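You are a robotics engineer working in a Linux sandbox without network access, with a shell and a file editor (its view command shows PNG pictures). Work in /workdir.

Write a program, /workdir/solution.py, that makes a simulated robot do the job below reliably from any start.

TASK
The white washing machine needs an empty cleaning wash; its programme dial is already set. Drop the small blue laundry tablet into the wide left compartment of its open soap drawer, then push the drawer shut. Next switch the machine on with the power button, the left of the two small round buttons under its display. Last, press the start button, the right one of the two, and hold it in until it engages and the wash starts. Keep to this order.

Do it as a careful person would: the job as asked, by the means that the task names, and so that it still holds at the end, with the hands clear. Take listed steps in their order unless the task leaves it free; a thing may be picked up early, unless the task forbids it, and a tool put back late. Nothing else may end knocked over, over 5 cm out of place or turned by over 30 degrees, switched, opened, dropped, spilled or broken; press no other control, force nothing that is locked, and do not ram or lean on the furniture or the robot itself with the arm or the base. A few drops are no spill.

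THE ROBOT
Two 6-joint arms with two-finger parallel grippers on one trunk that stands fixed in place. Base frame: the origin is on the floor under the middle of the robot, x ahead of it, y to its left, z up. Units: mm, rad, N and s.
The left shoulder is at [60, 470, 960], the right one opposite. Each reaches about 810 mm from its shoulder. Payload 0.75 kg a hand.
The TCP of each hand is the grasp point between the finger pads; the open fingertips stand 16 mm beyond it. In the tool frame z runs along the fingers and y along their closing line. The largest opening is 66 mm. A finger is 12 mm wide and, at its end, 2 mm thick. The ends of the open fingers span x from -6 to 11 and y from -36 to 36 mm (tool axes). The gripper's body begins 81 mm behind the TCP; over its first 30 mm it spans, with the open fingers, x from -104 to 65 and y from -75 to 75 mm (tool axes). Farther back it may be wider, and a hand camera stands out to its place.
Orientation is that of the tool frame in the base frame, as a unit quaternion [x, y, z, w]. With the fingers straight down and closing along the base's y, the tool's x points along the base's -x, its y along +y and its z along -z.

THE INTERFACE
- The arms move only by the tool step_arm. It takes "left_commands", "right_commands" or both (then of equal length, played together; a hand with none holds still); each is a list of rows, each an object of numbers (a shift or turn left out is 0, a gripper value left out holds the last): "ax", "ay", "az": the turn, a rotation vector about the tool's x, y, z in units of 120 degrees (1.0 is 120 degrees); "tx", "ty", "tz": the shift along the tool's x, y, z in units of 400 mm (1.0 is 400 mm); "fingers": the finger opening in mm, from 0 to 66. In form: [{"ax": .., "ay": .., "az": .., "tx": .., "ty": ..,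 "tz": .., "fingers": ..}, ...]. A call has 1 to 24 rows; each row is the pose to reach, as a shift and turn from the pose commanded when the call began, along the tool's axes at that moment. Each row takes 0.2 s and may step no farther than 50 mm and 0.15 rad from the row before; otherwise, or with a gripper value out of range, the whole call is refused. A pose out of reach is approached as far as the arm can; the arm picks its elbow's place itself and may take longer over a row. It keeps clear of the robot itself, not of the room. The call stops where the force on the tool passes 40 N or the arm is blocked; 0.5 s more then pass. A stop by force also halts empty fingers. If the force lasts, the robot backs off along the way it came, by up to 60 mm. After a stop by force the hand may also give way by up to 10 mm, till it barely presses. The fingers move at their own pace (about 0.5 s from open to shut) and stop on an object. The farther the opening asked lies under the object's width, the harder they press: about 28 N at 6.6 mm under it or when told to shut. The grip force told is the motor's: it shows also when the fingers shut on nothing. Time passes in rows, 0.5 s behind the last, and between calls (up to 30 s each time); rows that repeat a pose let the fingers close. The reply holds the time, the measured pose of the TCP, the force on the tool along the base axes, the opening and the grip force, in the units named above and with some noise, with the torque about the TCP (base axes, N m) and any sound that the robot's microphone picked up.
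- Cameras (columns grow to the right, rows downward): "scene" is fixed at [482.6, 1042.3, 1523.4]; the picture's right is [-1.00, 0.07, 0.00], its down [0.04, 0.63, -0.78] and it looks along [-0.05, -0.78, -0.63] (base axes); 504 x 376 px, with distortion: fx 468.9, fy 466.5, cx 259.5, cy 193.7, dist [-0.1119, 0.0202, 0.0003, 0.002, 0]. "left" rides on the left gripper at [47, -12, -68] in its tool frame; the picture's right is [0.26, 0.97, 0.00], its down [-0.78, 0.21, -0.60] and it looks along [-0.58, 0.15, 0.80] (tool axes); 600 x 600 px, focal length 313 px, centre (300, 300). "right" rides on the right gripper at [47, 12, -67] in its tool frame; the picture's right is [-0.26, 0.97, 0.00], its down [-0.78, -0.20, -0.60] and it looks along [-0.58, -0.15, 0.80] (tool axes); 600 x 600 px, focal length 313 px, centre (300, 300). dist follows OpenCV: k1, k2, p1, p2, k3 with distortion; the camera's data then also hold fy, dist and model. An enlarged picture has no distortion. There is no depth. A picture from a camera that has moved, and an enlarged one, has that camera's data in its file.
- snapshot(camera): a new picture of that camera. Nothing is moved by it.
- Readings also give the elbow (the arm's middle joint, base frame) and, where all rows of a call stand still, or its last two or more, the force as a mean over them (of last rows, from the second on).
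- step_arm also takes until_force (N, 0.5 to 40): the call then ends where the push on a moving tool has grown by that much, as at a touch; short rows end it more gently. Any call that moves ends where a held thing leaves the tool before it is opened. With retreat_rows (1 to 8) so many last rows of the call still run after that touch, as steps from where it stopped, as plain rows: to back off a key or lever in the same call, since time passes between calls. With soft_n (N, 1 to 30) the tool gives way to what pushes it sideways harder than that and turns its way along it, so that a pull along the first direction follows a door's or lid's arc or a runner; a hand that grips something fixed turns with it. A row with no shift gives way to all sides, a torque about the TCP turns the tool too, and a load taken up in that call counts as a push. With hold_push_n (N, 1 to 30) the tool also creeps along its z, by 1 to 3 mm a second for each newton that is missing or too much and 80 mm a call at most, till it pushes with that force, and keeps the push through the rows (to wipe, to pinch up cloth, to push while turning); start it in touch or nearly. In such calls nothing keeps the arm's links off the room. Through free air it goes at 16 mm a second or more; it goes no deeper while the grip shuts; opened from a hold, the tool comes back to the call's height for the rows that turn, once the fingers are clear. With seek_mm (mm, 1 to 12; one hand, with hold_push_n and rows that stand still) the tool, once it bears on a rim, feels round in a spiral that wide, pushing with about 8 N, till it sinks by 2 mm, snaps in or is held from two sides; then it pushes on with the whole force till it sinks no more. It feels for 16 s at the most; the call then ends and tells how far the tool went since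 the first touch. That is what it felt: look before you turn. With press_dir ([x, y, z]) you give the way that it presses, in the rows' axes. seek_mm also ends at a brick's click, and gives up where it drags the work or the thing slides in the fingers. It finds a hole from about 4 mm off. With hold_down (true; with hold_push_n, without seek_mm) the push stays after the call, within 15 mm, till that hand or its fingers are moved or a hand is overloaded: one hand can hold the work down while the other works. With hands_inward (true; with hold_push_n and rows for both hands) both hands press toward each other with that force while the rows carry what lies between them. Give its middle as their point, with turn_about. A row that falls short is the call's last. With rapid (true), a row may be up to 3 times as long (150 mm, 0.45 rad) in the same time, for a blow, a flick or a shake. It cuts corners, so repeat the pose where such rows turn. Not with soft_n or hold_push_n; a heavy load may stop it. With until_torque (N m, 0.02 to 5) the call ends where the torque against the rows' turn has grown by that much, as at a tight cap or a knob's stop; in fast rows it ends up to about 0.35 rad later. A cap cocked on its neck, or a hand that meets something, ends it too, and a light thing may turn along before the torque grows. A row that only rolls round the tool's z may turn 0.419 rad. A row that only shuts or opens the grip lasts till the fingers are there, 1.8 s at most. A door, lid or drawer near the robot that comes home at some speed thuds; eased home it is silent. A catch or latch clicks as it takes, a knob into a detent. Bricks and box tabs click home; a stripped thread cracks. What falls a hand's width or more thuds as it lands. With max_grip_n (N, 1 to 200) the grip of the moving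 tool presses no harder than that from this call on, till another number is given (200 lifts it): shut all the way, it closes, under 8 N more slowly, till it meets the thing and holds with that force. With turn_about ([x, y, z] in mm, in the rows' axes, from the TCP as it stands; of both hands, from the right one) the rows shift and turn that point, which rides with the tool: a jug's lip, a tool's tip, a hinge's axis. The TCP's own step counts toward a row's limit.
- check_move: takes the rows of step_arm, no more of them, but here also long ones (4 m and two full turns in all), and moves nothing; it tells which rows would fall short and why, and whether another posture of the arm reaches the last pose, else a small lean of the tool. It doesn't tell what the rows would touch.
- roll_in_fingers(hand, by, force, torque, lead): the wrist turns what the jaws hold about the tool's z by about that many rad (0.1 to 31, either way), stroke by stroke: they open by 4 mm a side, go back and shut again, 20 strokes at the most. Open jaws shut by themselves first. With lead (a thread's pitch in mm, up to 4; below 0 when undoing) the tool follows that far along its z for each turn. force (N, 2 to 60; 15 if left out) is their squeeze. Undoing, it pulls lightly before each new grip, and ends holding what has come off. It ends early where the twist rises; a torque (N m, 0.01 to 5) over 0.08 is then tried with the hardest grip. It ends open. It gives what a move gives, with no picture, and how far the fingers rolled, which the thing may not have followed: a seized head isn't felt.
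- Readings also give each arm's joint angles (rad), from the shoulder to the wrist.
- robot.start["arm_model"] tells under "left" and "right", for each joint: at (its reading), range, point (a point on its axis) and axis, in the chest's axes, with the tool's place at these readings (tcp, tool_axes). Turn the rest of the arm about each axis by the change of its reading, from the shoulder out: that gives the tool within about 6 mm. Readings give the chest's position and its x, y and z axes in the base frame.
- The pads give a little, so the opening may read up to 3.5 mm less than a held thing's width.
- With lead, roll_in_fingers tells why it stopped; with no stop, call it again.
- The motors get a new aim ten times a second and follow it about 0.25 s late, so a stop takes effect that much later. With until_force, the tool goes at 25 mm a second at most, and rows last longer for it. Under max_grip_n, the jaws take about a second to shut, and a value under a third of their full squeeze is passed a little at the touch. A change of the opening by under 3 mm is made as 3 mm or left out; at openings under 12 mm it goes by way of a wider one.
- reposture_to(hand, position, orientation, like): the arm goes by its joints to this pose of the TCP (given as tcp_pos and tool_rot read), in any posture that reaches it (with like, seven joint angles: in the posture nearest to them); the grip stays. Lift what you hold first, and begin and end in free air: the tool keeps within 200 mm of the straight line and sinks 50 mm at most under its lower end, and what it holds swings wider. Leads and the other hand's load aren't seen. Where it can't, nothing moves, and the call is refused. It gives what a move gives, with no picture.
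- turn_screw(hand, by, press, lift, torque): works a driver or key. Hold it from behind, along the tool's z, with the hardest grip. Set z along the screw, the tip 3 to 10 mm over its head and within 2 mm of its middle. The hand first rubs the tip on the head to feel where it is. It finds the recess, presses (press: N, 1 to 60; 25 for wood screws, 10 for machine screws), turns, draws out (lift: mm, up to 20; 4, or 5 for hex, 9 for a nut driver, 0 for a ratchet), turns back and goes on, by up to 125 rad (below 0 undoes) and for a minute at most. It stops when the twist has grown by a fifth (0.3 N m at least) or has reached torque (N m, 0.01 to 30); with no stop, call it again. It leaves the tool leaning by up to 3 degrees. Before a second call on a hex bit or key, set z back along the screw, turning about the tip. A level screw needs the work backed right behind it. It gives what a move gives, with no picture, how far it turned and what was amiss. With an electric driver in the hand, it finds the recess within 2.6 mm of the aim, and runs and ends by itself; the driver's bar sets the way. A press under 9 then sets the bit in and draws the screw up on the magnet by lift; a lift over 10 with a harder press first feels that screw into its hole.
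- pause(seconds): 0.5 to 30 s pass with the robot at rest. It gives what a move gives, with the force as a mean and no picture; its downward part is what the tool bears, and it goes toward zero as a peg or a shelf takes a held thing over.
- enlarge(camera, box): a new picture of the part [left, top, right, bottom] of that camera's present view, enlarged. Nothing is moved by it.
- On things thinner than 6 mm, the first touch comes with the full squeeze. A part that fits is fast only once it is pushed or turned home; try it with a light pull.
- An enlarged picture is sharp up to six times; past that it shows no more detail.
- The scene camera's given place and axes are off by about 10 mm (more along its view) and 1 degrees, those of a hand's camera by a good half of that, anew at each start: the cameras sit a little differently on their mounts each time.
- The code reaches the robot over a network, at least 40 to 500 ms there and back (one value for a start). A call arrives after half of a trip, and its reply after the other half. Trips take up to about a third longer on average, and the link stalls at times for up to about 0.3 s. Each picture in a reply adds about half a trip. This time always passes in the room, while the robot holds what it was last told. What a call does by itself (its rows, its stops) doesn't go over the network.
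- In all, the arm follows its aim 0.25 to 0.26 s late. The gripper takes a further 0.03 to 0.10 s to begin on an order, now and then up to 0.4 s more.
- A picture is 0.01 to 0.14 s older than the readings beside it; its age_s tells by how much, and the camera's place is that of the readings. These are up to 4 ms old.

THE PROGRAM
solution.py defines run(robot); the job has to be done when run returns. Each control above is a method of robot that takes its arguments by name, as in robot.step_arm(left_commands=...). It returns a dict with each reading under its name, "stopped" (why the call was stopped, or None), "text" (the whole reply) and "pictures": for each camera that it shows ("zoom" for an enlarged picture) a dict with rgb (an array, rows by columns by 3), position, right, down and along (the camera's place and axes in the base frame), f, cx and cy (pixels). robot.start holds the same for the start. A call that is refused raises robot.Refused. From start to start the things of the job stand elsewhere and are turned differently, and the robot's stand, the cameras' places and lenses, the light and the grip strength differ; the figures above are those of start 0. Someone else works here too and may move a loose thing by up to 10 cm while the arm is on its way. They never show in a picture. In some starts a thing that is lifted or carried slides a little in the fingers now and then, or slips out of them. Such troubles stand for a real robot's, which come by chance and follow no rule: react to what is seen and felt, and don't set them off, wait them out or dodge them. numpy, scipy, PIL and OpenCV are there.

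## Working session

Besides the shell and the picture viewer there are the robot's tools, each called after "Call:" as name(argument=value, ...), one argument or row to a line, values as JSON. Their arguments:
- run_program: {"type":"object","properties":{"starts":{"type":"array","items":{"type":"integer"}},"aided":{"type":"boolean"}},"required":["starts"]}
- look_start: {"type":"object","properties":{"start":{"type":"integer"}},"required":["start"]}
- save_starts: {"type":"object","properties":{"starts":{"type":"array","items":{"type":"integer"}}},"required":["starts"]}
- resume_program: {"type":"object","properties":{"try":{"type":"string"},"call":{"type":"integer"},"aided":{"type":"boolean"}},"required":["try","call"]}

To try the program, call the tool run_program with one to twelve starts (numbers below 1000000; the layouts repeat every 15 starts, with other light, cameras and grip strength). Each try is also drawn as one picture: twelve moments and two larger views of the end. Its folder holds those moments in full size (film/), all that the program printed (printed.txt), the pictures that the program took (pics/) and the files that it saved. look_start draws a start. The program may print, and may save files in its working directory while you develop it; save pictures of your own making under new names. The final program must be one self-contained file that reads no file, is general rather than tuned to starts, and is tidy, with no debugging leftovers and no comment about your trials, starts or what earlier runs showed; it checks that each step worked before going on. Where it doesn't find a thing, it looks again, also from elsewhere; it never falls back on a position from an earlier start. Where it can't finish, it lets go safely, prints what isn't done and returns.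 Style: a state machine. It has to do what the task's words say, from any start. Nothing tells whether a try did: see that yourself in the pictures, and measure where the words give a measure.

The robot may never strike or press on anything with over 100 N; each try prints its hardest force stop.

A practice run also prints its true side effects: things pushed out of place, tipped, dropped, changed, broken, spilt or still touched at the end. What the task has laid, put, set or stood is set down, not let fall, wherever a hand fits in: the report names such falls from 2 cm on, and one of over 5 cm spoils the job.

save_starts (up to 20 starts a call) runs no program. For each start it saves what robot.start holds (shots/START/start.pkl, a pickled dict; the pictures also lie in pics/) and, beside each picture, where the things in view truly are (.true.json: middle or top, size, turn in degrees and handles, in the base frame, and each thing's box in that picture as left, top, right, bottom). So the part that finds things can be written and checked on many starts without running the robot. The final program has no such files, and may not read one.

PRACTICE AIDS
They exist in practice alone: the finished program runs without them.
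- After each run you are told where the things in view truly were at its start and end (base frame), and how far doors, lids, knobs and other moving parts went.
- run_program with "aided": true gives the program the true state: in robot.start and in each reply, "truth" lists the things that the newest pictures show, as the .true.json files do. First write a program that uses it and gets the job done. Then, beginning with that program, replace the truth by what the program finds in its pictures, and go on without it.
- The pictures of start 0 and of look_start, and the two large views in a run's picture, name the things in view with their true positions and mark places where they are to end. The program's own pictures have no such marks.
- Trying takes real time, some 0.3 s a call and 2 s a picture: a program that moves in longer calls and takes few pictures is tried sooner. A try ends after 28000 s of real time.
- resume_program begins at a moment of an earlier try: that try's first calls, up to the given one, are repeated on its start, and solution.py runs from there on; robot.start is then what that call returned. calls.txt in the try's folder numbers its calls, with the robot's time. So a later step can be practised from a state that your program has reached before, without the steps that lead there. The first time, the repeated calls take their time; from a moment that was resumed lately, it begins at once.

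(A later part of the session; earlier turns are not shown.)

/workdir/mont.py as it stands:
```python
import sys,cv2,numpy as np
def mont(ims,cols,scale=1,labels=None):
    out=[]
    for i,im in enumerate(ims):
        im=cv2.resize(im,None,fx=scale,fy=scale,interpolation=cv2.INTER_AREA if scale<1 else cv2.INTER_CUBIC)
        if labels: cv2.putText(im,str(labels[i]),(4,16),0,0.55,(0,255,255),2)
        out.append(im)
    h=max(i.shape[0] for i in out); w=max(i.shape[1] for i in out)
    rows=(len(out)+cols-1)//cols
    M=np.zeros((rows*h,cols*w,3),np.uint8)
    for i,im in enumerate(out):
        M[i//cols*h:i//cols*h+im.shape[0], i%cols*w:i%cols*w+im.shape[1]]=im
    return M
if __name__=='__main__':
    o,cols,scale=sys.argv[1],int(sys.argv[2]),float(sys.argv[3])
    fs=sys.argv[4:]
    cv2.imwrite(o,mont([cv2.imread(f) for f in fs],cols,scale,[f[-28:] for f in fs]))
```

View /workdir/tmp/m.png

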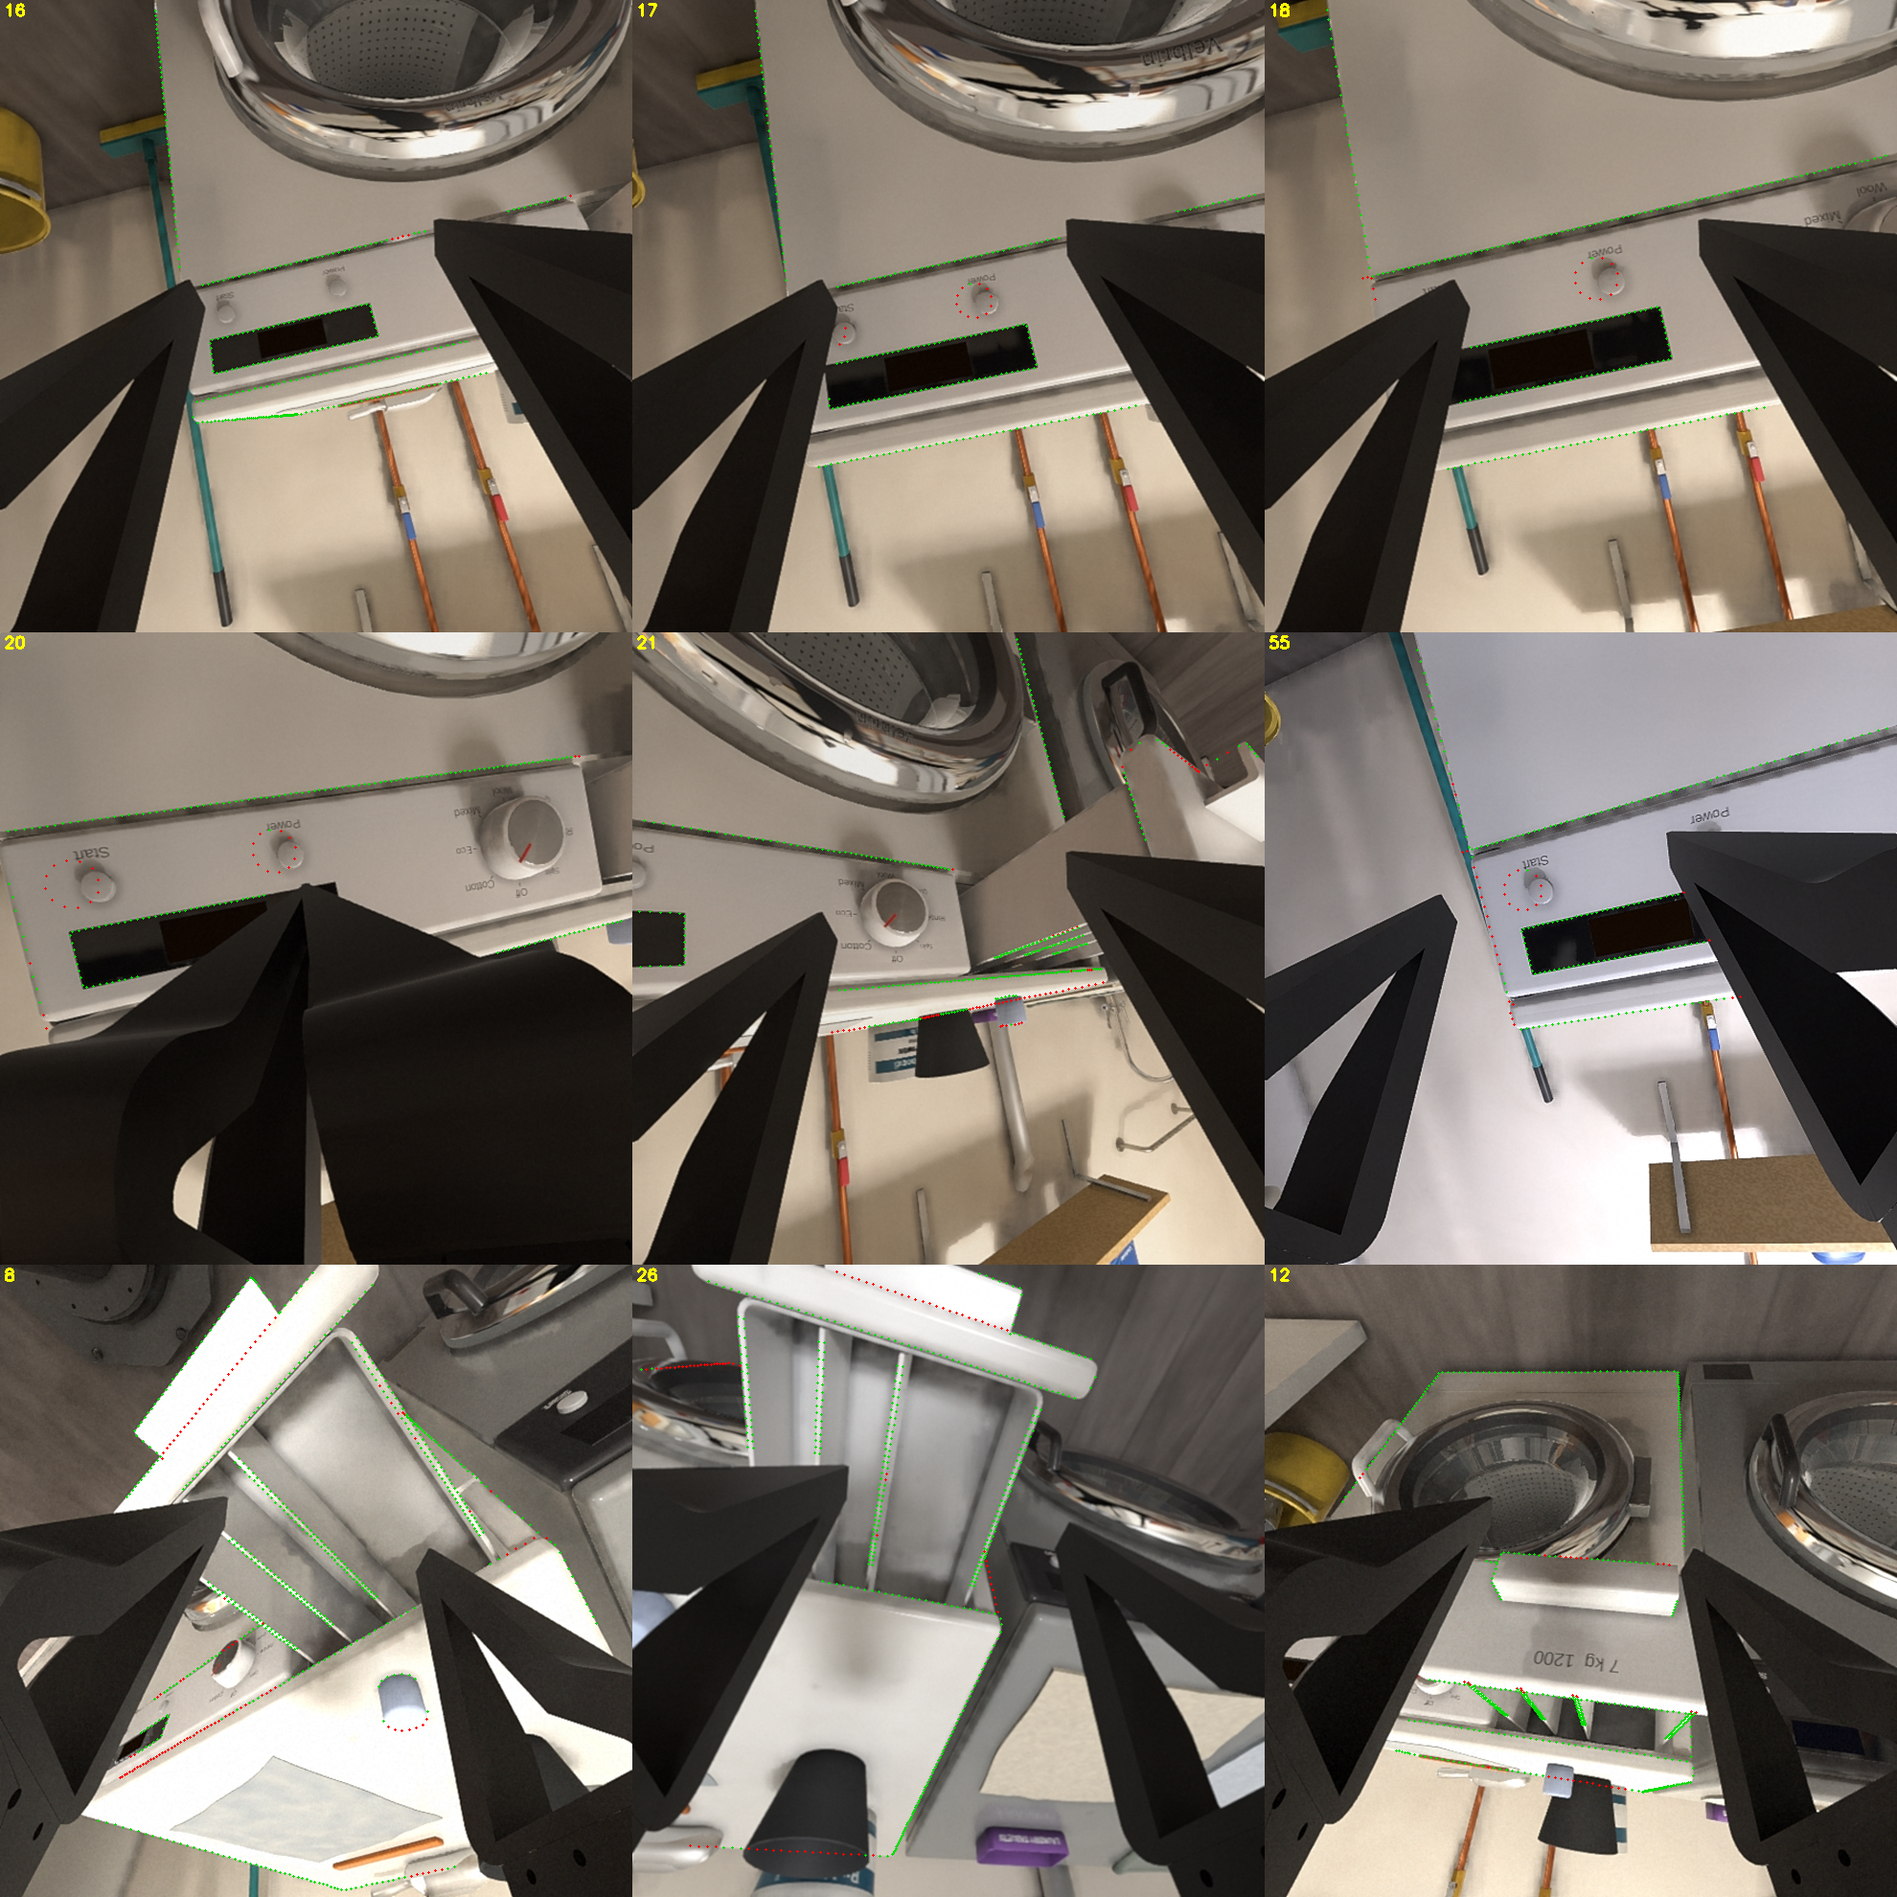

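```bash
cd /workdir; ls; ls dev runs; cat dev/base.py; cat dev/util.py
```

```text
camchk.py
camchk2.py
dev
lst.py
mont.py
pics
runs
shots
solution.py
start0
tmp
dev:
a1.py
a2.py
a3.py
a4.py
a5.py
ba.py
base.py
e1.py
e2.py
e3.py
ef.py
fing.py
grid.py
joint.py
kin.py
show.py
util.py

runs:
002_start7
003_start7
004_start2
004_start6
005_start1
import numpy as np, cv2, pickle
from scipy.spatial.transform import Rotation as Ro
np.set_printoptions(precision=1,suppress=True,linewidth=200)
def toolR(yaw,tilt,roll=0):
    # degrees; tilt from straight down toward heading yaw
    return (Ro.from_euler('z',yaw,degrees=True)*Ro.from_euler('y',180-tilt,degrees=True)*Ro.from_euler('z',roll,degrees=True)).as_matrix()
LOG=[]
class Arm:
    def __init__(s,robot,hand):
        s.robot=robot;s.hand=hand;s.last=robot.start
    def pose(s):
        return np.array(s.last[s.hand+'_tcp_pos'],float),Ro.from_quat(s.last[s.hand+'_tool_rot']).as_matrix()
    def rows(s,dp,dr,fingers=None,step=40,rstep=0.12,nmin=1):
        n=max(nmin,int(np.ceil(max(np.linalg.norm(dp)/step,np.linalg.norm(dr)/rstep))))
        out=[]
        for i in range(1,n+1):
            t=dp*i/n/400;a=dr*i/n/(2*np.pi/3)
            r=dict(tx=t[0],ty=t[1],tz=t[2],ax=a[0],ay=a[1],az=a[2]);r={k:float(v) for k,v in r.items()}
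            if fingers is not None:r['fingers']=fingers
            out.append(r)
        return out
    def call(s,rows,**k):
        r=s.robot.step_arm(**{s.hand+'_commands':rows},**k);s.last=r;LOG.append(('step',s.hand,rows,k,r));return r
    def go(s,p,R=None,fingers=None,step=40,tag='',**k):
        p0,R0=s.pose()
        if R is None:R=R0
        rows=s.rows(R0.T@(np.array(p,float)-p0),Ro.from_matrix(R0.T@R).as_rotvec(),fingers,step)
        r=s.call(rows[:24],**k)
        p1,R1=s.pose()
        print(tag,s.hand,'t',r['time_s'],'to',np.array(p,float),'err',p1-p,np.degrees(Ro.from_matrix(R1@R.T).as_rotvec()),'F',r[s.hand+'_contact_force'],'open',r[s.hand+'_opening'],r['stopped'],list(r.get('pictures',{})))
        return r
    def snap(s,cam=None):
        r=s.robot.snapshot(camera=cam or s.hand);LOG.append(('snap',s.hand,cam,None,r));return r
def truth(r):
    t=r['truth']
    if isinstance(t,dict):t=t['things']
    return {x['name']:x for x in t}
def dump():
    pickle.dump(LOG,open('log.pkl','wb'))
import pickle,numpy as np,cv2,sys
sys.path.insert(0,'/workdir')
from mont import mont
from scipy.spatial.transform import Rotation as Ro
from scipy.optimize import least_squares
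np.set_printoptions(precision=1,suppress=True,linewidth=200)
def snaps(run):
    L=pickle.load(open(f'/workdir/runs/{run}/log.pkl','rb'))
    out=[]
    for k,h,cam,_,r in L:
        if k=='snap':
            c=cam or h
            out.append(dict(cam=c,pic=r['pictures'][c],r=r,truth={t['name']:t for t in r.get('truth',[])}))
    return out
def camR(p):
    R=np.array([p['right'],p['down'],p['along']]).T
    u,s,v=np.linalg.svd(R);return u@v
def proj(C,R,P,f=313.2,c=(300,300)):
    q=(np.asarray(P,float)-C)@R
    return q[...,:2]/q[...,2:]*f+np.array(c)
```

```bash
cd /workdir; cat dev/ef.py; cat dev/fing.py
```

```text
from util import *
from scipy.ndimage import map_coordinates
PAR=dict(lx0=0,lx1=560,ly=300,lz0=828,lr=6, bx0=8,by=298,bz0=15, px0=-180,px1=-162,py0=80,py1=290,pz0=731,pz1=825,pr=5,
 hx0=-206,hy0=125,hy1=245,hz0=745,hz1=771, tx0=-160,ty0=98,ty1=267,tz0=738,tz1=820,tw=3,d1=139,d2=182,dz=818,
 dx=0,dy0=-281,dy1=-131,dz0=780,dz1=811,fz0=725,fy0=-298,fy1=78,fx=0,br=7.5,tr=2,bx=-4)
def boxes(m):
    return dict(lid=((m['lx0'],-m['ly'],m['lz0']),(m['lx1'],m['ly'],850),m['lr']),
      body=((m['bx0'],-m['by'],m['bz0']),(m['lx1'],m['by'],m['lz0']),0),
      panel=((m['px0'],m['py0'],m['pz0']),(m['px1'],m['py1'],m['pz1']),m['pr']),
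      handle=((m['hx0'],m['hy0'],m['hz0']),(m['px0'],m['hy1'],m['hz1']),0),
      tray=((m['tx0'],m['ty0'],m['tz0']),(m['bx0'],m['ty1'],m['tz1']),0))
def unit(v):return v/np.linalg.norm(v,axis=-1,keepdims=True)
def edges(m,C):
    """name,A,B,radius,out,kind"""
    E=[]
    for n,(lo,hi,r) in boxes(m).items():
        lo=np.array(lo,float)+r;hi=np.array(hi,float)-r
        for a in range(3):
            b,c=(a+1)%3,(a+2)%3
            for sb in (-1,1):
                for sc in (-1,1):
                    A=lo.copy();A[b]=hi[b] if sb>0 else lo[b];A[c]=hi[c] if sc>0 else lo[c];B=A.copy();B[a]=hi[a]
                    out=np.zeros(3);out[b]=sb;out[c]=sc
                    sil=((C[b]-A[b])*sb>r)!=((C[c]-A[c])*sc>r)
                    nm=n+'_'+'xyz'[a]+'_'+'xyz'[b]+'-+'[sb>0]+'xyz'[c]+'-+'[sc>0]
                    E.append((nm,A,B,r,out,'step',sil))
    for n,y,z in (('rim0',m['ty0']+m['tw']/2,m['tz1']),('rim1',m['d1'],m['dz']),('rim2',m['d2'],m['dz']),('rim3',m['ty1']-m['tw']/2,m['tz1'])):
        for sg in (-1,1):E.append((n+'-+'[sg>0],np.array([-148,y+sg*m['tw']/2,z]),np.array([-8,y+sg*m['tw']/2,z]),0,np.array([0,sg,0.]),'step',C[2]>z+20))
    x=m['dx'];q=[(x,m['dy0'],m['dz0']),(x,m['dy1'],m['dz0']),(x,m['dy1'],m['dz1']),(x,m['dy0'],m['dz1'])];q=np.array(q,float)
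    for i in range(4):E.append((f'disp{i}',q[i],q[(i+1)%4],0,unit(q.mean(0)-(q[i]+q[(i+1)%4])/2),'step',C[0]<-20))
    E.append(('fas_low',np.array([m['fx'],m['fy0'],m['fz0']]),np.array([m['fx'],m['fy1'],m['fz0']]),0,np.array([0,0,1.]),'step',C[0]<-20))
    for n,y in (('pw',-155),('st',-260)):
        for k in range(12):
            a=k*np.pi/6;o=np.array([0,np.cos(a),np.sin(a)]);t=np.array([0,-o[2],o[1]]);c=np.array([m['bx'],y,760])+o*m['br']
            E.append((f'btn{k}',c-t*1.5,c+t*1.5,0,o,'step',C[0]<-20 and np.linalg.norm(C-c)<260))
    T=m.get('tab')
    if T is not None:
        for k in range(16):
            a=k*np.pi/8;o=np.array([np.cos(a),np.sin(a),0]);t=np.array([-o[1],o[0],0])
            for sg in (-1,1):
                c=T+o*(16-m['tr'])+[0,0,sg*(15-m['tr'])];sil=((C-c)@o>0)!=((C-c)[2]*sg>0)
                E.append((f'tab{"bt"[sg>0]}',c-t*2,c+t*2,-m['tr'],-(o+[0,0,sg]),'step',sil and np.linalg.norm(C-c)<400))
    return E
def points(m,C,sel):
    """sel: (edge index, fraction)"""
    E=edges(m,C);i,fr=sel
    A=np.array([e[1] for e in E])[i];B=np.array([e[2] for e in E])[i];r=np.array([e[3] for e in E])[i];out=np.array([e[4] for e in E])[i]
    P=A+(B-A)*fr[:,None];t=unit(B-A);n=unit(np.cross(P-C,t));n*=np.sign((n*out).sum(1))[:,None]
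    return P+n*r[:,None],t,n
def hidden(m,C,P):
    h=np.zeros(len(P),bool);d=P-C;L=np.linalg.norm(d,axis=1)
    for n,(lo,hi,r) in boxes(m).items():
        lo=np.array(lo)+1+r*.35;hi=np.array(hi)-1-r*.35
        if n=='tray':hi[2]-=4
        a=(lo-C)/d;b=(hi-C)/d;t0=np.minimum(a,b).max(1);t1=np.maximum(a,b).min(1)
        h|=(t0<t1)&(t0>0)&(t0<1-4/L)
    return h
class V:
    def __init__(s,pic,O,hand=True):
        s.pic=pic;s.rgb=pic['rgb'];g=cv2.GaussianBlur(s.rgb.astype(np.float32).mean(2),(0,0),0.8);s.g=np.log(g+25)
        s.C0=pic['position']-O;s.R0=camR(pic);s.C=s.C0.copy();s.R=s.R0.copy();s.f=pic['f'];s.c=(pic['cx']-.5,pic['cy']-.5)
        s.mask=np.zeros(g.shape,bool)
    def pr(s,P,C=None,R=None):return proj(s.C if C is None else C,s.R if R is None else R,P,s.f,s.c)
def fingermask(rgb):
    g=cv2.GaussianBlur(rgb.max(2).astype(np.float32),(0,0),1.2);return g
def select(m,v,step=5,skip=()):
    E=edges(m,v.C);I=[];F=[]
    for i,e in enumerate(E):
        if not e[6] or any(e[0].startswith(k) for k in skip):continue
        L=np.linalg.norm(e[2]-e[1]);d=max(80,np.linalg.norm((e[1]+e[2])/2-v.C));n=max(1,int(L/d*v.f/step))
        I+=[i]*n;F+=list((np.arange(n)+.5)/n)
    I=np.array(I);F=np.array(F);P,t,n=points(m,v.C,(I,F));u=v.pr(P);h,w=v.g.shape
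    ok=((P-v.C)@v.R[:,2]>30)&(u[:,0]>6)&(u[:,0]<w-7)&(u[:,1]>6)&(u[:,1]<h-7)&~hidden(m,v.C,P)
    ok[ok]&=~v.mask[u[ok,1].astype(int),u[ok,0].astype(int)]
    return (I[ok],F[ok]),E
def match(m,v,rad,skip=(),thr=0.012):
    sel,E=select(m,v,skip=skip);P,t,n=points(m,v.C,sel);u=v.pr(P);tt=unit(v.pr(P+t)-u);nn=np.c_[-tt[:,1],tt[:,0]];nn*=np.sign(((v.pr(P+n)-u)*nn).sum(1))[:,None]
    k=np.arange(-rad-8,rad+8.1,.5);prof=0
    for a in (-2,0,2):
        q=u[:,None]+nn[:,None]*k[None,:,None]+a*tt[:,None];prof=prof+map_coordinates(v.g,[q[...,1],q[...,0]],order=1,mode='nearest')/3
    ridge=np.array([E[i][5]=='ridge' for i in sel[0]]);w=np.clip(np.round(2*(1.5*v.f/((P-v.C)@v.R[:,2])+1.5)),4,15).astype(int)
    j=np.arange(16,len(k)-16);r=np.arange(len(u))[:,None]
    st=(prof[:,j-2]-prof[:,j+2])/2
    c=(prof[:,j]+prof[r,j-w[:,None]//3]+prof[r,j+w[:,None]//3])/3
    a,b=prof[r,j-w[:,None]],prof[r,j+w[:,None]];rg=(c-np.maximum(a,b)*.75-np.minimum(a,b)*.25)
    resp=np.where(ridge[:,None],rg,st)
    pk=np.zeros_like(resp);mid=resp[:,1:-1];pk[:,1:-1]=np.where((mid>=resp[:,:-2])&(mid>resp[:,2:])&(mid>np.array([.2 if E[i][0].startswith('disp') else thr for i in sel[0]])[:,None]),np.sqrt(np.abs(mid)),0)
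    b=(pk*np.exp(-.5*(k[j]/rad)**2*2)).argmax(1);r=r[:,0];ok=pk[r,b]>0;b=np.clip(b,1,len(j)-2)
    y0,y1,y2=resp[r,b-1],resp[r,b],resp[r,b+1];off=k[j][b]+.5*np.clip(.5*(y0-y2)/np.minimum(y0-2*y1+y2,-1e-9),-.5,.5)
    q=u+nn*off[:,None]
    return dict(sel=sel,q=q,nn=nn,ok=ok,off=off,u=u,names=np.array([E[i][0] for i in sel[0]]),amp=y1)
def wts(names):
    W=dict(disp1=8,disp3=8,disp0=2,disp2=2,btn=2,tab=2,rim=.5,handle=2,panel=1.5)
    return np.array([next((w for k,w in W.items() if n.startswith(k)),1.) for n in names])
def fit(m,v,rads=(12,8,5,3,3),skip=(),sp=15,sr=3):
    for rad in rads:
        M=match(m,v,rad,skip);ok=M['ok'];P,_,_=points(m,v.C,M['sel']);P=P[ok];q=M['q'][ok];nn=M['nn'][ok]
        x0=np.r_[v.C-v.C0,np.degrees(Ro.from_matrix(v.R@v.R0.T).as_rotvec())]
        def f(x):return np.r_[((v.pr(P,v.C0+x[:3],Ro.from_rotvec(np.radians(x[3:])).as_matrix()@v.R0)-q)*nn).sum(1),x[:3]/sp,x[3:]/sr]
        x=x0;W=wts(M['names'])[ok]
        for it in range(6):
            r=f(x);J=np.array([(f(x+e*.01)-r)/.01 for e in np.eye(6)]).T;w=np.r_[W/(1+(r[:-6]/max(.8,rad/3))**2),np.ones(6)];x=x-np.linalg.solve(J.T*w@J,J.T*w@r)
        v.C=v.C0+x[:3];v.R=Ro.from_rotvec(np.radians(x[3:])).as_matrix()@v.R0
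    M=match(m,v,3,skip);v.x=x;W=wts(M['names']);v.inl=round((W*(M['ok']&(np.abs(M['off'])<1.5))).sum());v.n=round(W.sum());return M
def draw(m,v,k=1.5,skip=()):
    M=match(m,v,3,skip);im=cv2.resize(v.rgb[...,::-1],None,fx=k,fy=k,interpolation=cv2.INTER_CUBIC).copy()
    for u,ok,o in zip(M['u'],M['ok'],M['off']):
        cv2.circle(im,tuple(np.round((u+.5)*k-.5).astype(int)),1,(0,220,0) if ok and abs(o)<1.5 else (0,0,255),-1)
    return im
from ef import *
FP=dict(x0=-2.5,x1=7.5,e0=0,t0=1.5,zt=16,xa=-24,ea=3.5,xb=14.5,eb=14)
def mount(h):
    s=-1 if h=='left' else 1;a=np.radians(15)
    r=np.array([-s*np.sin(a),np.cos(a),0]);al=unit(np.array([-.5775,-s*.1547,.8016]));d=np.cross(al,r)
    return np.array([47.6,s*12.6,-67.4]),np.array([r,d,al]).T
def fedges(m,op):
    E=[]
    for s in (-1,1):
        y=op/2+m['e0']
        a=np.array([m['x0'],s*y,m['zt']]);b=np.array([m['x1'],s*y,m['zt']]);c=np.array([m['x1'],s*(y+m['t0']),m['zt']])
        E.append((a,np.array([m['xa'],s*(y+m['ea']),-45]),np.array([-1,-s*.2,0]),0.03,.9,24))
        E.append((a,b,np.array([0,0,1.]),.15,.85,8))
        E.append((c,np.array([m['xb'],s*(y+m['eb']),-15]),np.array([1,s*.2,0]),.06,.95,24))
    return E
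def fpoints(m,op):
    P=[];T=[];O=[]
    for A,B,o,f0,f1,n in fedges(m,op):
        fr=np.linspace(f0,f1,n);P.append(A+(B-A)*fr[:,None]);T.append(np.tile(unit(B-A),(n,1)));O.append(np.tile(o,(n,1)))
    return np.vstack(P),np.vstack(T),np.vstack(O)
class FV:
    def __init__(s,rgb,h,op):
        s.rgb=rgb;s.h=h;s.op=op;s.C0,s.R0=mount(h);s.x=np.zeros(6);s.g=np.log(cv2.GaussianBlur(rgb.astype(np.float32).mean(2),(0,0),0.8)+25)
    def pr(s,P,x=None):
        x=s.x if x is None else x
        return proj(s.C0+x[:3],Ro.from_rotvec(np.radians(x[3:])).as_matrix()@s.R0,P,313.2,(299.5,299.5))
    def nrm(s,m):
        P,T,O=fpoints(m,s.op);u=s.pr(P);tt=unit(s.pr(P+T)-u);nn=np.c_[-tt[:,1],tt[:,0]];nn*=np.sign(((s.pr(P+O)-u)*nn).sum(1))[:,None];return P,u,tt,nn
    def search(s,m):
        s.x=np.zeros(6);P,u,tt,nn=s.nrm(m);b=cv2.GaussianBlur(np.minimum(s.g,np.log(110)),(0,0),3);gy,gx=np.gradient(b)
        k=np.arange(-18,18.1,1.5);D=np.stack(np.meshgrid(k,k,k),-1).reshape(-1,3)
        q=proj((s.C0+D)[:,None],s.R0,P[None],313.2,(299.5,299.5));i=np.clip(q.round().astype(int),0,599)
        sc=np.clip(gx[i[...,1],i[...,0]]*nn[:,0]+gy[i[...,1],i[...,0]]*nn[:,1],-.02,.04).mean(1)
        s.x[:3]=D[sc.argmax()];return sc.max()
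    def match(s,m,rad):
        P,u,tt,nn=s.nrm(m);k=np.arange(-rad-1,rad+1.1,.25);prof=0
        lin=np.exp(s.g)
        for a in (-2,0,2):
            q=u[:,None]+nn[:,None]*k[None,:,None]+a*tt[:,None];prof=prof+map_coordinates(lin,[q[...,1],q[...,0]],order=1,mode='nearest')/3
        r=prof[:,8:]-prof[:,:-8];b=r.argmax(1);ok=(r.max(1)>4)&(b>0)&(b<r.shape[1]-1)&(u>3).all(1)&(u<596).all(1)
        s.off=k[4:-4][b];s.q=u+nn*s.off[:,None];s.nn=nn;s.ok=ok;s.u=u
    def res(s,m,x):
        P,_,_=fpoints(m,s.op);return (((s.pr(P,x)-s.q)*s.nn).sum(1))[s.ok]
    def fit(s,m):
        for rad in (10,6,4,3):
            s.match(m,rad);s.x=least_squares(lambda x:np.r_[s.res(m,x),x[:3]/6,x[3:]/.6*2],s.x,loss='cauchy',f_scale=max(1,rad/4)).x
        s.match(m,3)
    def draw(s,k=1):
        im=(255*(s.rgb[...,::-1]/255.)**.6).astype(np.uint8).copy()
        for u,ok,o in zip(s.u,s.ok,s.off):cv2.circle(im,tuple(np.round(u).astype(int)),1,(0,220,0) if ok and abs(o)<1 else (0,0,255),-1)
        return im
if __name__=='__main__':
    Vs=[]
    for st in range(0,40):
        d=pickle.load(open(f'/workdir/shots/{st}/start.pkl','rb'))
        for h in ('left','right'):
            v=FV(d['pictures'][h]['rgb'],h,66);v.st=st;v.sc=v.search(FP);v.fit(FP);Vs.append(v)
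    keys=['x0','x1','t0','xa','ea','xb','eb','zt']
    from scipy.sparse import lil_matrix
    for it in range(3):
        def f(z):
            m=dict(FP);m.update(zip(keys,z));o=len(keys)
            return np.concatenate([np.r_[v.res(m,z[o+6*i:o+6*i+6])*.5,z[o+6*i:o+6*i+3]/5,z[o+6*i+3:o+6*i+6]/.6] for i,v in enumerate(Vs)])
        z0=np.r_[[FP[k] for k in keys],np.concatenate([v.x for v in Vs])];J=lil_matrix((len(f(z0)),len(z0)));r=0
        for i,v in enumerate(Vs):
            n=v.ok.sum()+6;J[r:r+n,:len(keys)]=1;J[r:r+n,len(keys)+6*i:len(keys)+6*i+6]=1;r+=n
        z=least_squares(f,z0,jac_sparsity=J,loss='soft_l1',max_nfev=25).x;FP.update(zip(keys,z));print({k:round(float(v),2) for k,v in FP.items()})
        for i,v in enumerate(Vs):v.x=z[len(keys)+6*i:][:6].copy();v.search(FP);v.fit(FP)
    for v in Vs:print(v.st,v.h,v.x,(v.ok&(abs(v.off)<1)).sum(),len(v.ok),round(float(v.sc),3))
    X=np.array([v.x for v in Vs]);print(X.mean(0),X.std(0))
    cv2.imwrite('/workdir/tmp/m.png',mont([v.draw() for v in Vs[:9]],3,1))
```

```bash
cd /workdir; cat dev/joint.py; cat dev/show.py; cat dev/kin.py; cat mont.py
```

```text
from ef import *
import fing,json
from scipy.sparse import lil_matrix
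FP=dict(x0=-2.2,x1=7.7,e0=0,t0=2.1,zt=16.5,xa=-23.6,ea=5.8,xb=14.5,eb=15.1)
HULL=np.array([(-2.5,0,17),(8,0,17),(8,2,17),(-2.5,2,17),(-29,6,-58),(-29,25,-58),(-22,6,-69),(-22,25,-69),(15,18,-20),(18,24,-38),(29,5,-57),(29,25,-57),(20,6,-69),(20,25,-69)],float)
def fmask(fv,op):
    C=fv.C0+fv.x[:3];R=Ro.from_rotvec(np.radians(fv.x[3:])).as_matrix()@fv.R0;M=np.zeros((600,600),np.uint8)
    for s in (-1,1):
        q=((HULL+[0,op/2,0])*[1,s,1]-C)@R;u=q[:,:2]/np.maximum(q[:,2:],3)*313.2+299.5
        cv2.fillConvexPoly(M,cv2.convexHull(u.astype(np.int32)),1)
    return cv2.dilate(M,np.ones((11,11),np.uint8))>0
SKIP=('tray','handle_y_z-x+','handle_y_z+x+','handle_z_x+','lid_y_z-x+','body_x','body_z_x+','body_y_z+','body_y_z-x+','lid_z_x+')
def gsearch(m,v,win=36):
    b=cv2.GaussianBlur(v.g,(0,0),2.5);gy,gx=np.gradient(b);gx[v.mask]=0;gy[v.mask]=0;pad=win+2;gx=np.pad(gx,pad);gy=np.pad(gy,pad)
    mk=v.mask;v.mask=np.zeros_like(mk);sel,E=select(m,v,step=9,skip=SKIP);v.mask=mk;P,t,n=points(m,v.C,sel);best=[];NM=[E[i][0] for i in sel[0]];W=wts(NM);CAP=[.15 if a.startswith('disp') else .03 for a in NM];Cs,Rs=v.C,v.R
    k=np.arange(-win,win+1,2);du,dv=np.meshgrid(k,k)
    for roll in (-4.5,-3,-1.5,0,1.5,3,4.5):
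      for dz in (-15,0,15):
        R=Rs@Ro.from_euler('z',roll*win/36,degrees=True).as_matrix();C=Cs+dz*Rs[:,2]*win/36
        u=v.pr(P,C,R);tt=unit(v.pr(P+t,C,R)-u);nn=np.c_[-tt[:,1],tt[:,0]];nn*=np.sign(((v.pr(P+n,C,R)-u)*nn).sum(1))[:,None]
        sc=0
        for (x,y),(a,c),w,cap in zip(u.round().astype(int),nn,W,CAP):
            if 0<=x<v.g.shape[1] and 0<=y<v.g.shape[0]:
                sl=np.s_[y+2:y+2*win+3:2,x+2:x+2*win+3:2];sc=sc+w*np.clip(-(gx[sl]*a+gy[sl]*c)/cap,-.3,1)
        i=np.unravel_index(np.argmax(sc),sc.shape);best.append((sc[i],C,R@Ro.from_rotvec(np.array([dv[i],-du[i],0])/v.f*.9).as_matrix()))
    best.sort(key=lambda b:-b[0]);res=[]
    for sc,C,R in best[:4]:
        v.C,v.R=C,R;fit(m,v,(10,6,4,3),SKIP);res.append((v.inl,v.C,v.R))
    _,v.C,v.R=max(res,key=lambda r:r[0]);fit(m,v,(3,),SKIP)
def load(run,O,tab):
    L=pickle.load(open(f'/workdir/runs/{run}/log.pkl','rb'));fv={};out=[]
    for h in ('left','right'):
        f=fing.FV(cv2.imread(f'/workdir/runs/{run}/pics/000_{h}.png')[...,::-1],h,66);f.search(FP);f.fit(FP);fv[h]=f
    for i,e in enumerate(L):
        if e[0]=='step':last=e[4]
        if e[0]=='snap' and e[2] is None:
            h=e[1];v=V(e[4]['pictures'][h],np.array(O,float));v.h=h;v.fv=fv[h];v.last=last;v.mask=fmask(fv[h],last[h+'_opening']);v.tab=np.array(tab)-O;v.run=run;v.O=np.array(O,float)
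            v.C0=v.C0+v.R0@fv[h].R0.T@fv[h].x[:3];v.C=v.C0.copy();out.append(v)
    return out
def mm(m,v):return dict(m,tab=v.tab)
def joint(m,Vs,keys,rad):
    Ms=[match(mm(m,v),v,rad,SKIP) for v in Vs];o=len(keys)
    def one(m,v,M,x):
        C=v.C0+x[:3];P,_,_=points(mm(m,v),C,M['sel']);ok=M['ok'];w=wts(M['names'])[ok]
        return np.r_[((v.pr(P[ok],C,Ro.from_rotvec(np.radians(x[3:])).as_matrix()@v.R0)-M['q'][ok])*M['nn'][ok]).sum(1),x[:3]/15,x[3:]/3],np.r_[w,np.ones(6)]
    z=np.array([m[k] for k in keys],float);X=[v.x.copy() for v in Vs]
    for it in range(4):
        H=np.eye(o)*.02;g=(z-np.array([m[k] for k in keys]))*.02;sv=[];md=dict(m);md.update(zip(keys,z))
        for v,M,x in zip(Vs,Ms,X):
            r,w=one(md,v,M,x);w=w/(1+(r/max(.6,rad/5))**2)
            A=np.array([(one(dict(md,**{k:md[k]+.05}),v,M,x)[0]-r)/.05 for k in keys]).T;B=np.array([(one(md,v,M,x+e*.01)[0]-r)/.01 for e in np.eye(6)]).T
            Bi=np.linalg.inv(B.T*w@B);AB=A.T*w@B;H+=A.T*w@A-AB@Bi@AB.T;g+=A.T*w@r-AB@Bi@(B.T*w@r);sv.append((Bi,AB,B.T*w@r))
        dz=-np.linalg.solve(H,g);z+=dz
        for x,(Bi,AB,br) in zip(X,sv):x-=Bi@(br+AB.T@dz)
    m.update(zip(keys,map(float,z)))
    for v,x in zip(Vs,X):v.x=x;v.C=v.C0+x[:3];v.R=Ro.from_rotvec(np.radians(x[3:])).as_matrix()@v.R0
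def seq(m,Vs):
    prev=None
    for v in Vs:
        v.C=v.C0.copy();v.R=v.R0.copy();win=44
        if prev is not None and prev.run==v.run and prev.h==v.h:
            dR=Ro.from_rotvec(np.radians(prev.x[3:])).as_matrix();t0=np.array(prev.last[v.h+'_tcp_pos'])-v.O;t1=np.array(v.last[v.h+'_tcp_pos'])-v.O
            dp=prev.C+dR@(t0-prev.C0)-t0;v.C=t1+dp+dR@(v.C0-t1);v.R=dR@v.R0;win=20
        gsearch(mm(m,v),v,win)
        if v.inl>.6*v.n:prev=v
if __name__=='__main__':
    Vs=load('004_start6',(586,-25,0),(633,131,865))+load('004_start2',(586,25,0),(623,62,865))+load('003_start7',(586,25,0),(626,22,865))
    m=dict(PAR,lx0=2,lz0=828,bx0=2,by=299,bz0=20,px0=-179,px1=-161,py0=80,py1=290,pz0=732,pz1=826,hx0=-205,hz1=770,ty0=97,tz1=818,d1=138.5,d2=181.5,dz=816,dx=0,fx=1,tr=3.5)
    keys=[k for k in m if k not in('tx0','tz0','hz0','fy0','fy1','tw','ty1','bx')]
    seq(m,Vs)
    for rnd in range(3):
        good=[v for v in Vs if v.inl>.4*v.n and np.abs(v.x[:3]).max()<30]
        for rad in (8,5,3):joint(m,good,keys,rad)
        print(len(good),{k:round(v,1) for k,v in m.items()},flush=True)
        seq(m,Vs)
    for i,v in enumerate(Vs):print(i,v.run,v.h,v.x,v.inl,v.n)
    pickle.dump((m,Vs),open('/workdir/tmp/joint.pkl','wb'))
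from joint import *
m,Vs=pickle.load(open('/workdir/tmp/joint.pkl','rb'));idx=list(map(int,sys.argv[1:]))
cv2.imwrite('/workdir/tmp/m.png',mont([draw(mm(m,Vs[i]),Vs[i],1.1,SKIP) for i in idx],3,1,idx))
from util import *
class Kin:
    def __init__(s,start,h):
        m=start['arm_model'][h];s.at=np.array(m['at']);s.ax=np.array(m['axis']);s.pt=np.array(m['point'])+start['chest position'];s.tcp=np.array(m['tcp'])+start['chest position']
        u,_,v=np.linalg.svd(np.array(m['tool_axes']).T);s.R=u@v;s.rng=np.array(m['range']);s.J=[0,1,3,4,5,6]
    def fk(s,q,jac=False):
        R=np.eye(3);t=np.zeros(3);A=[];Pp=[]
        for j in s.J:
            a=R@s.ax[j]/np.linalg.norm(s.ax[j]);p=R@s.pt[j]+t;Q=Ro.from_rotvec(a*(q[j]-s.at[j])).as_matrix();R=Q@R;t=Q@(t-p)+p;A.append(a);Pp.append(p)
        p=R@s.tcp+t
        if jac:return p,R@s.R,np.array([np.r_[np.cross(a,p-o),a] for a,o in zip(A,Pp)]).T
        return p,R@s.R
    def ik(s,p,R,q):
        q=np.array(q,float)
        for _ in range(60):
            p0,R0,J=s.fk(q,True);e=np.r_[p-p0,Ro.from_matrix(R@R0.T).as_rotvec()*200];J=J*np.r_[1,1,1,200,200,200][:,None]
            d=np.linalg.solve(J.T@J+np.eye(6)*4,J.T@e);q[s.J]+=d*min(1,.3/max(1e-9,np.abs(d).max()));q=np.clip(q,s.rng[:,0],s.rng[:,1])
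            if np.linalg.norm(e)<.02:break
        return q,np.linalg.norm(e)
import sys,cv2,numpy as np
def mont(ims,cols,scale=1,labels=None):
    out=[]
    for i,im in enumerate(ims):
        im=cv2.resize(im,None,fx=scale,fy=scale,interpolation=cv2.INTER_AREA if scale<1 else cv2.INTER_CUBIC)
        if labels: cv2.putText(im,str(labels[i]),(4,16),0,0.55,(0,255,255),2)
        out.append(im)
    h=max(i.shape[0] for i in out); w=max(i.shape[1] for i in out)
    rows=(len(out)+cols-1)//cols
    M=np.zeros((rows*h,cols*w,3),np.uint8)
    for i,im in enumerate(out):
        M[i//cols*h:i//cols*h+im.shape[0], i%cols*w:i%cols*w+im.shape[1]]=im
    return M
if __name__=='__main__':
    o,cols,scale=sys.argv[1],int(sys.argv[2]),float(sys.argv[3])
    fs=sys.argv[4:]
    cv2.imwrite(o,mont([cv2.imread(f) for f in fs],cols,scale,[f[-28:] for f in fs]))
```

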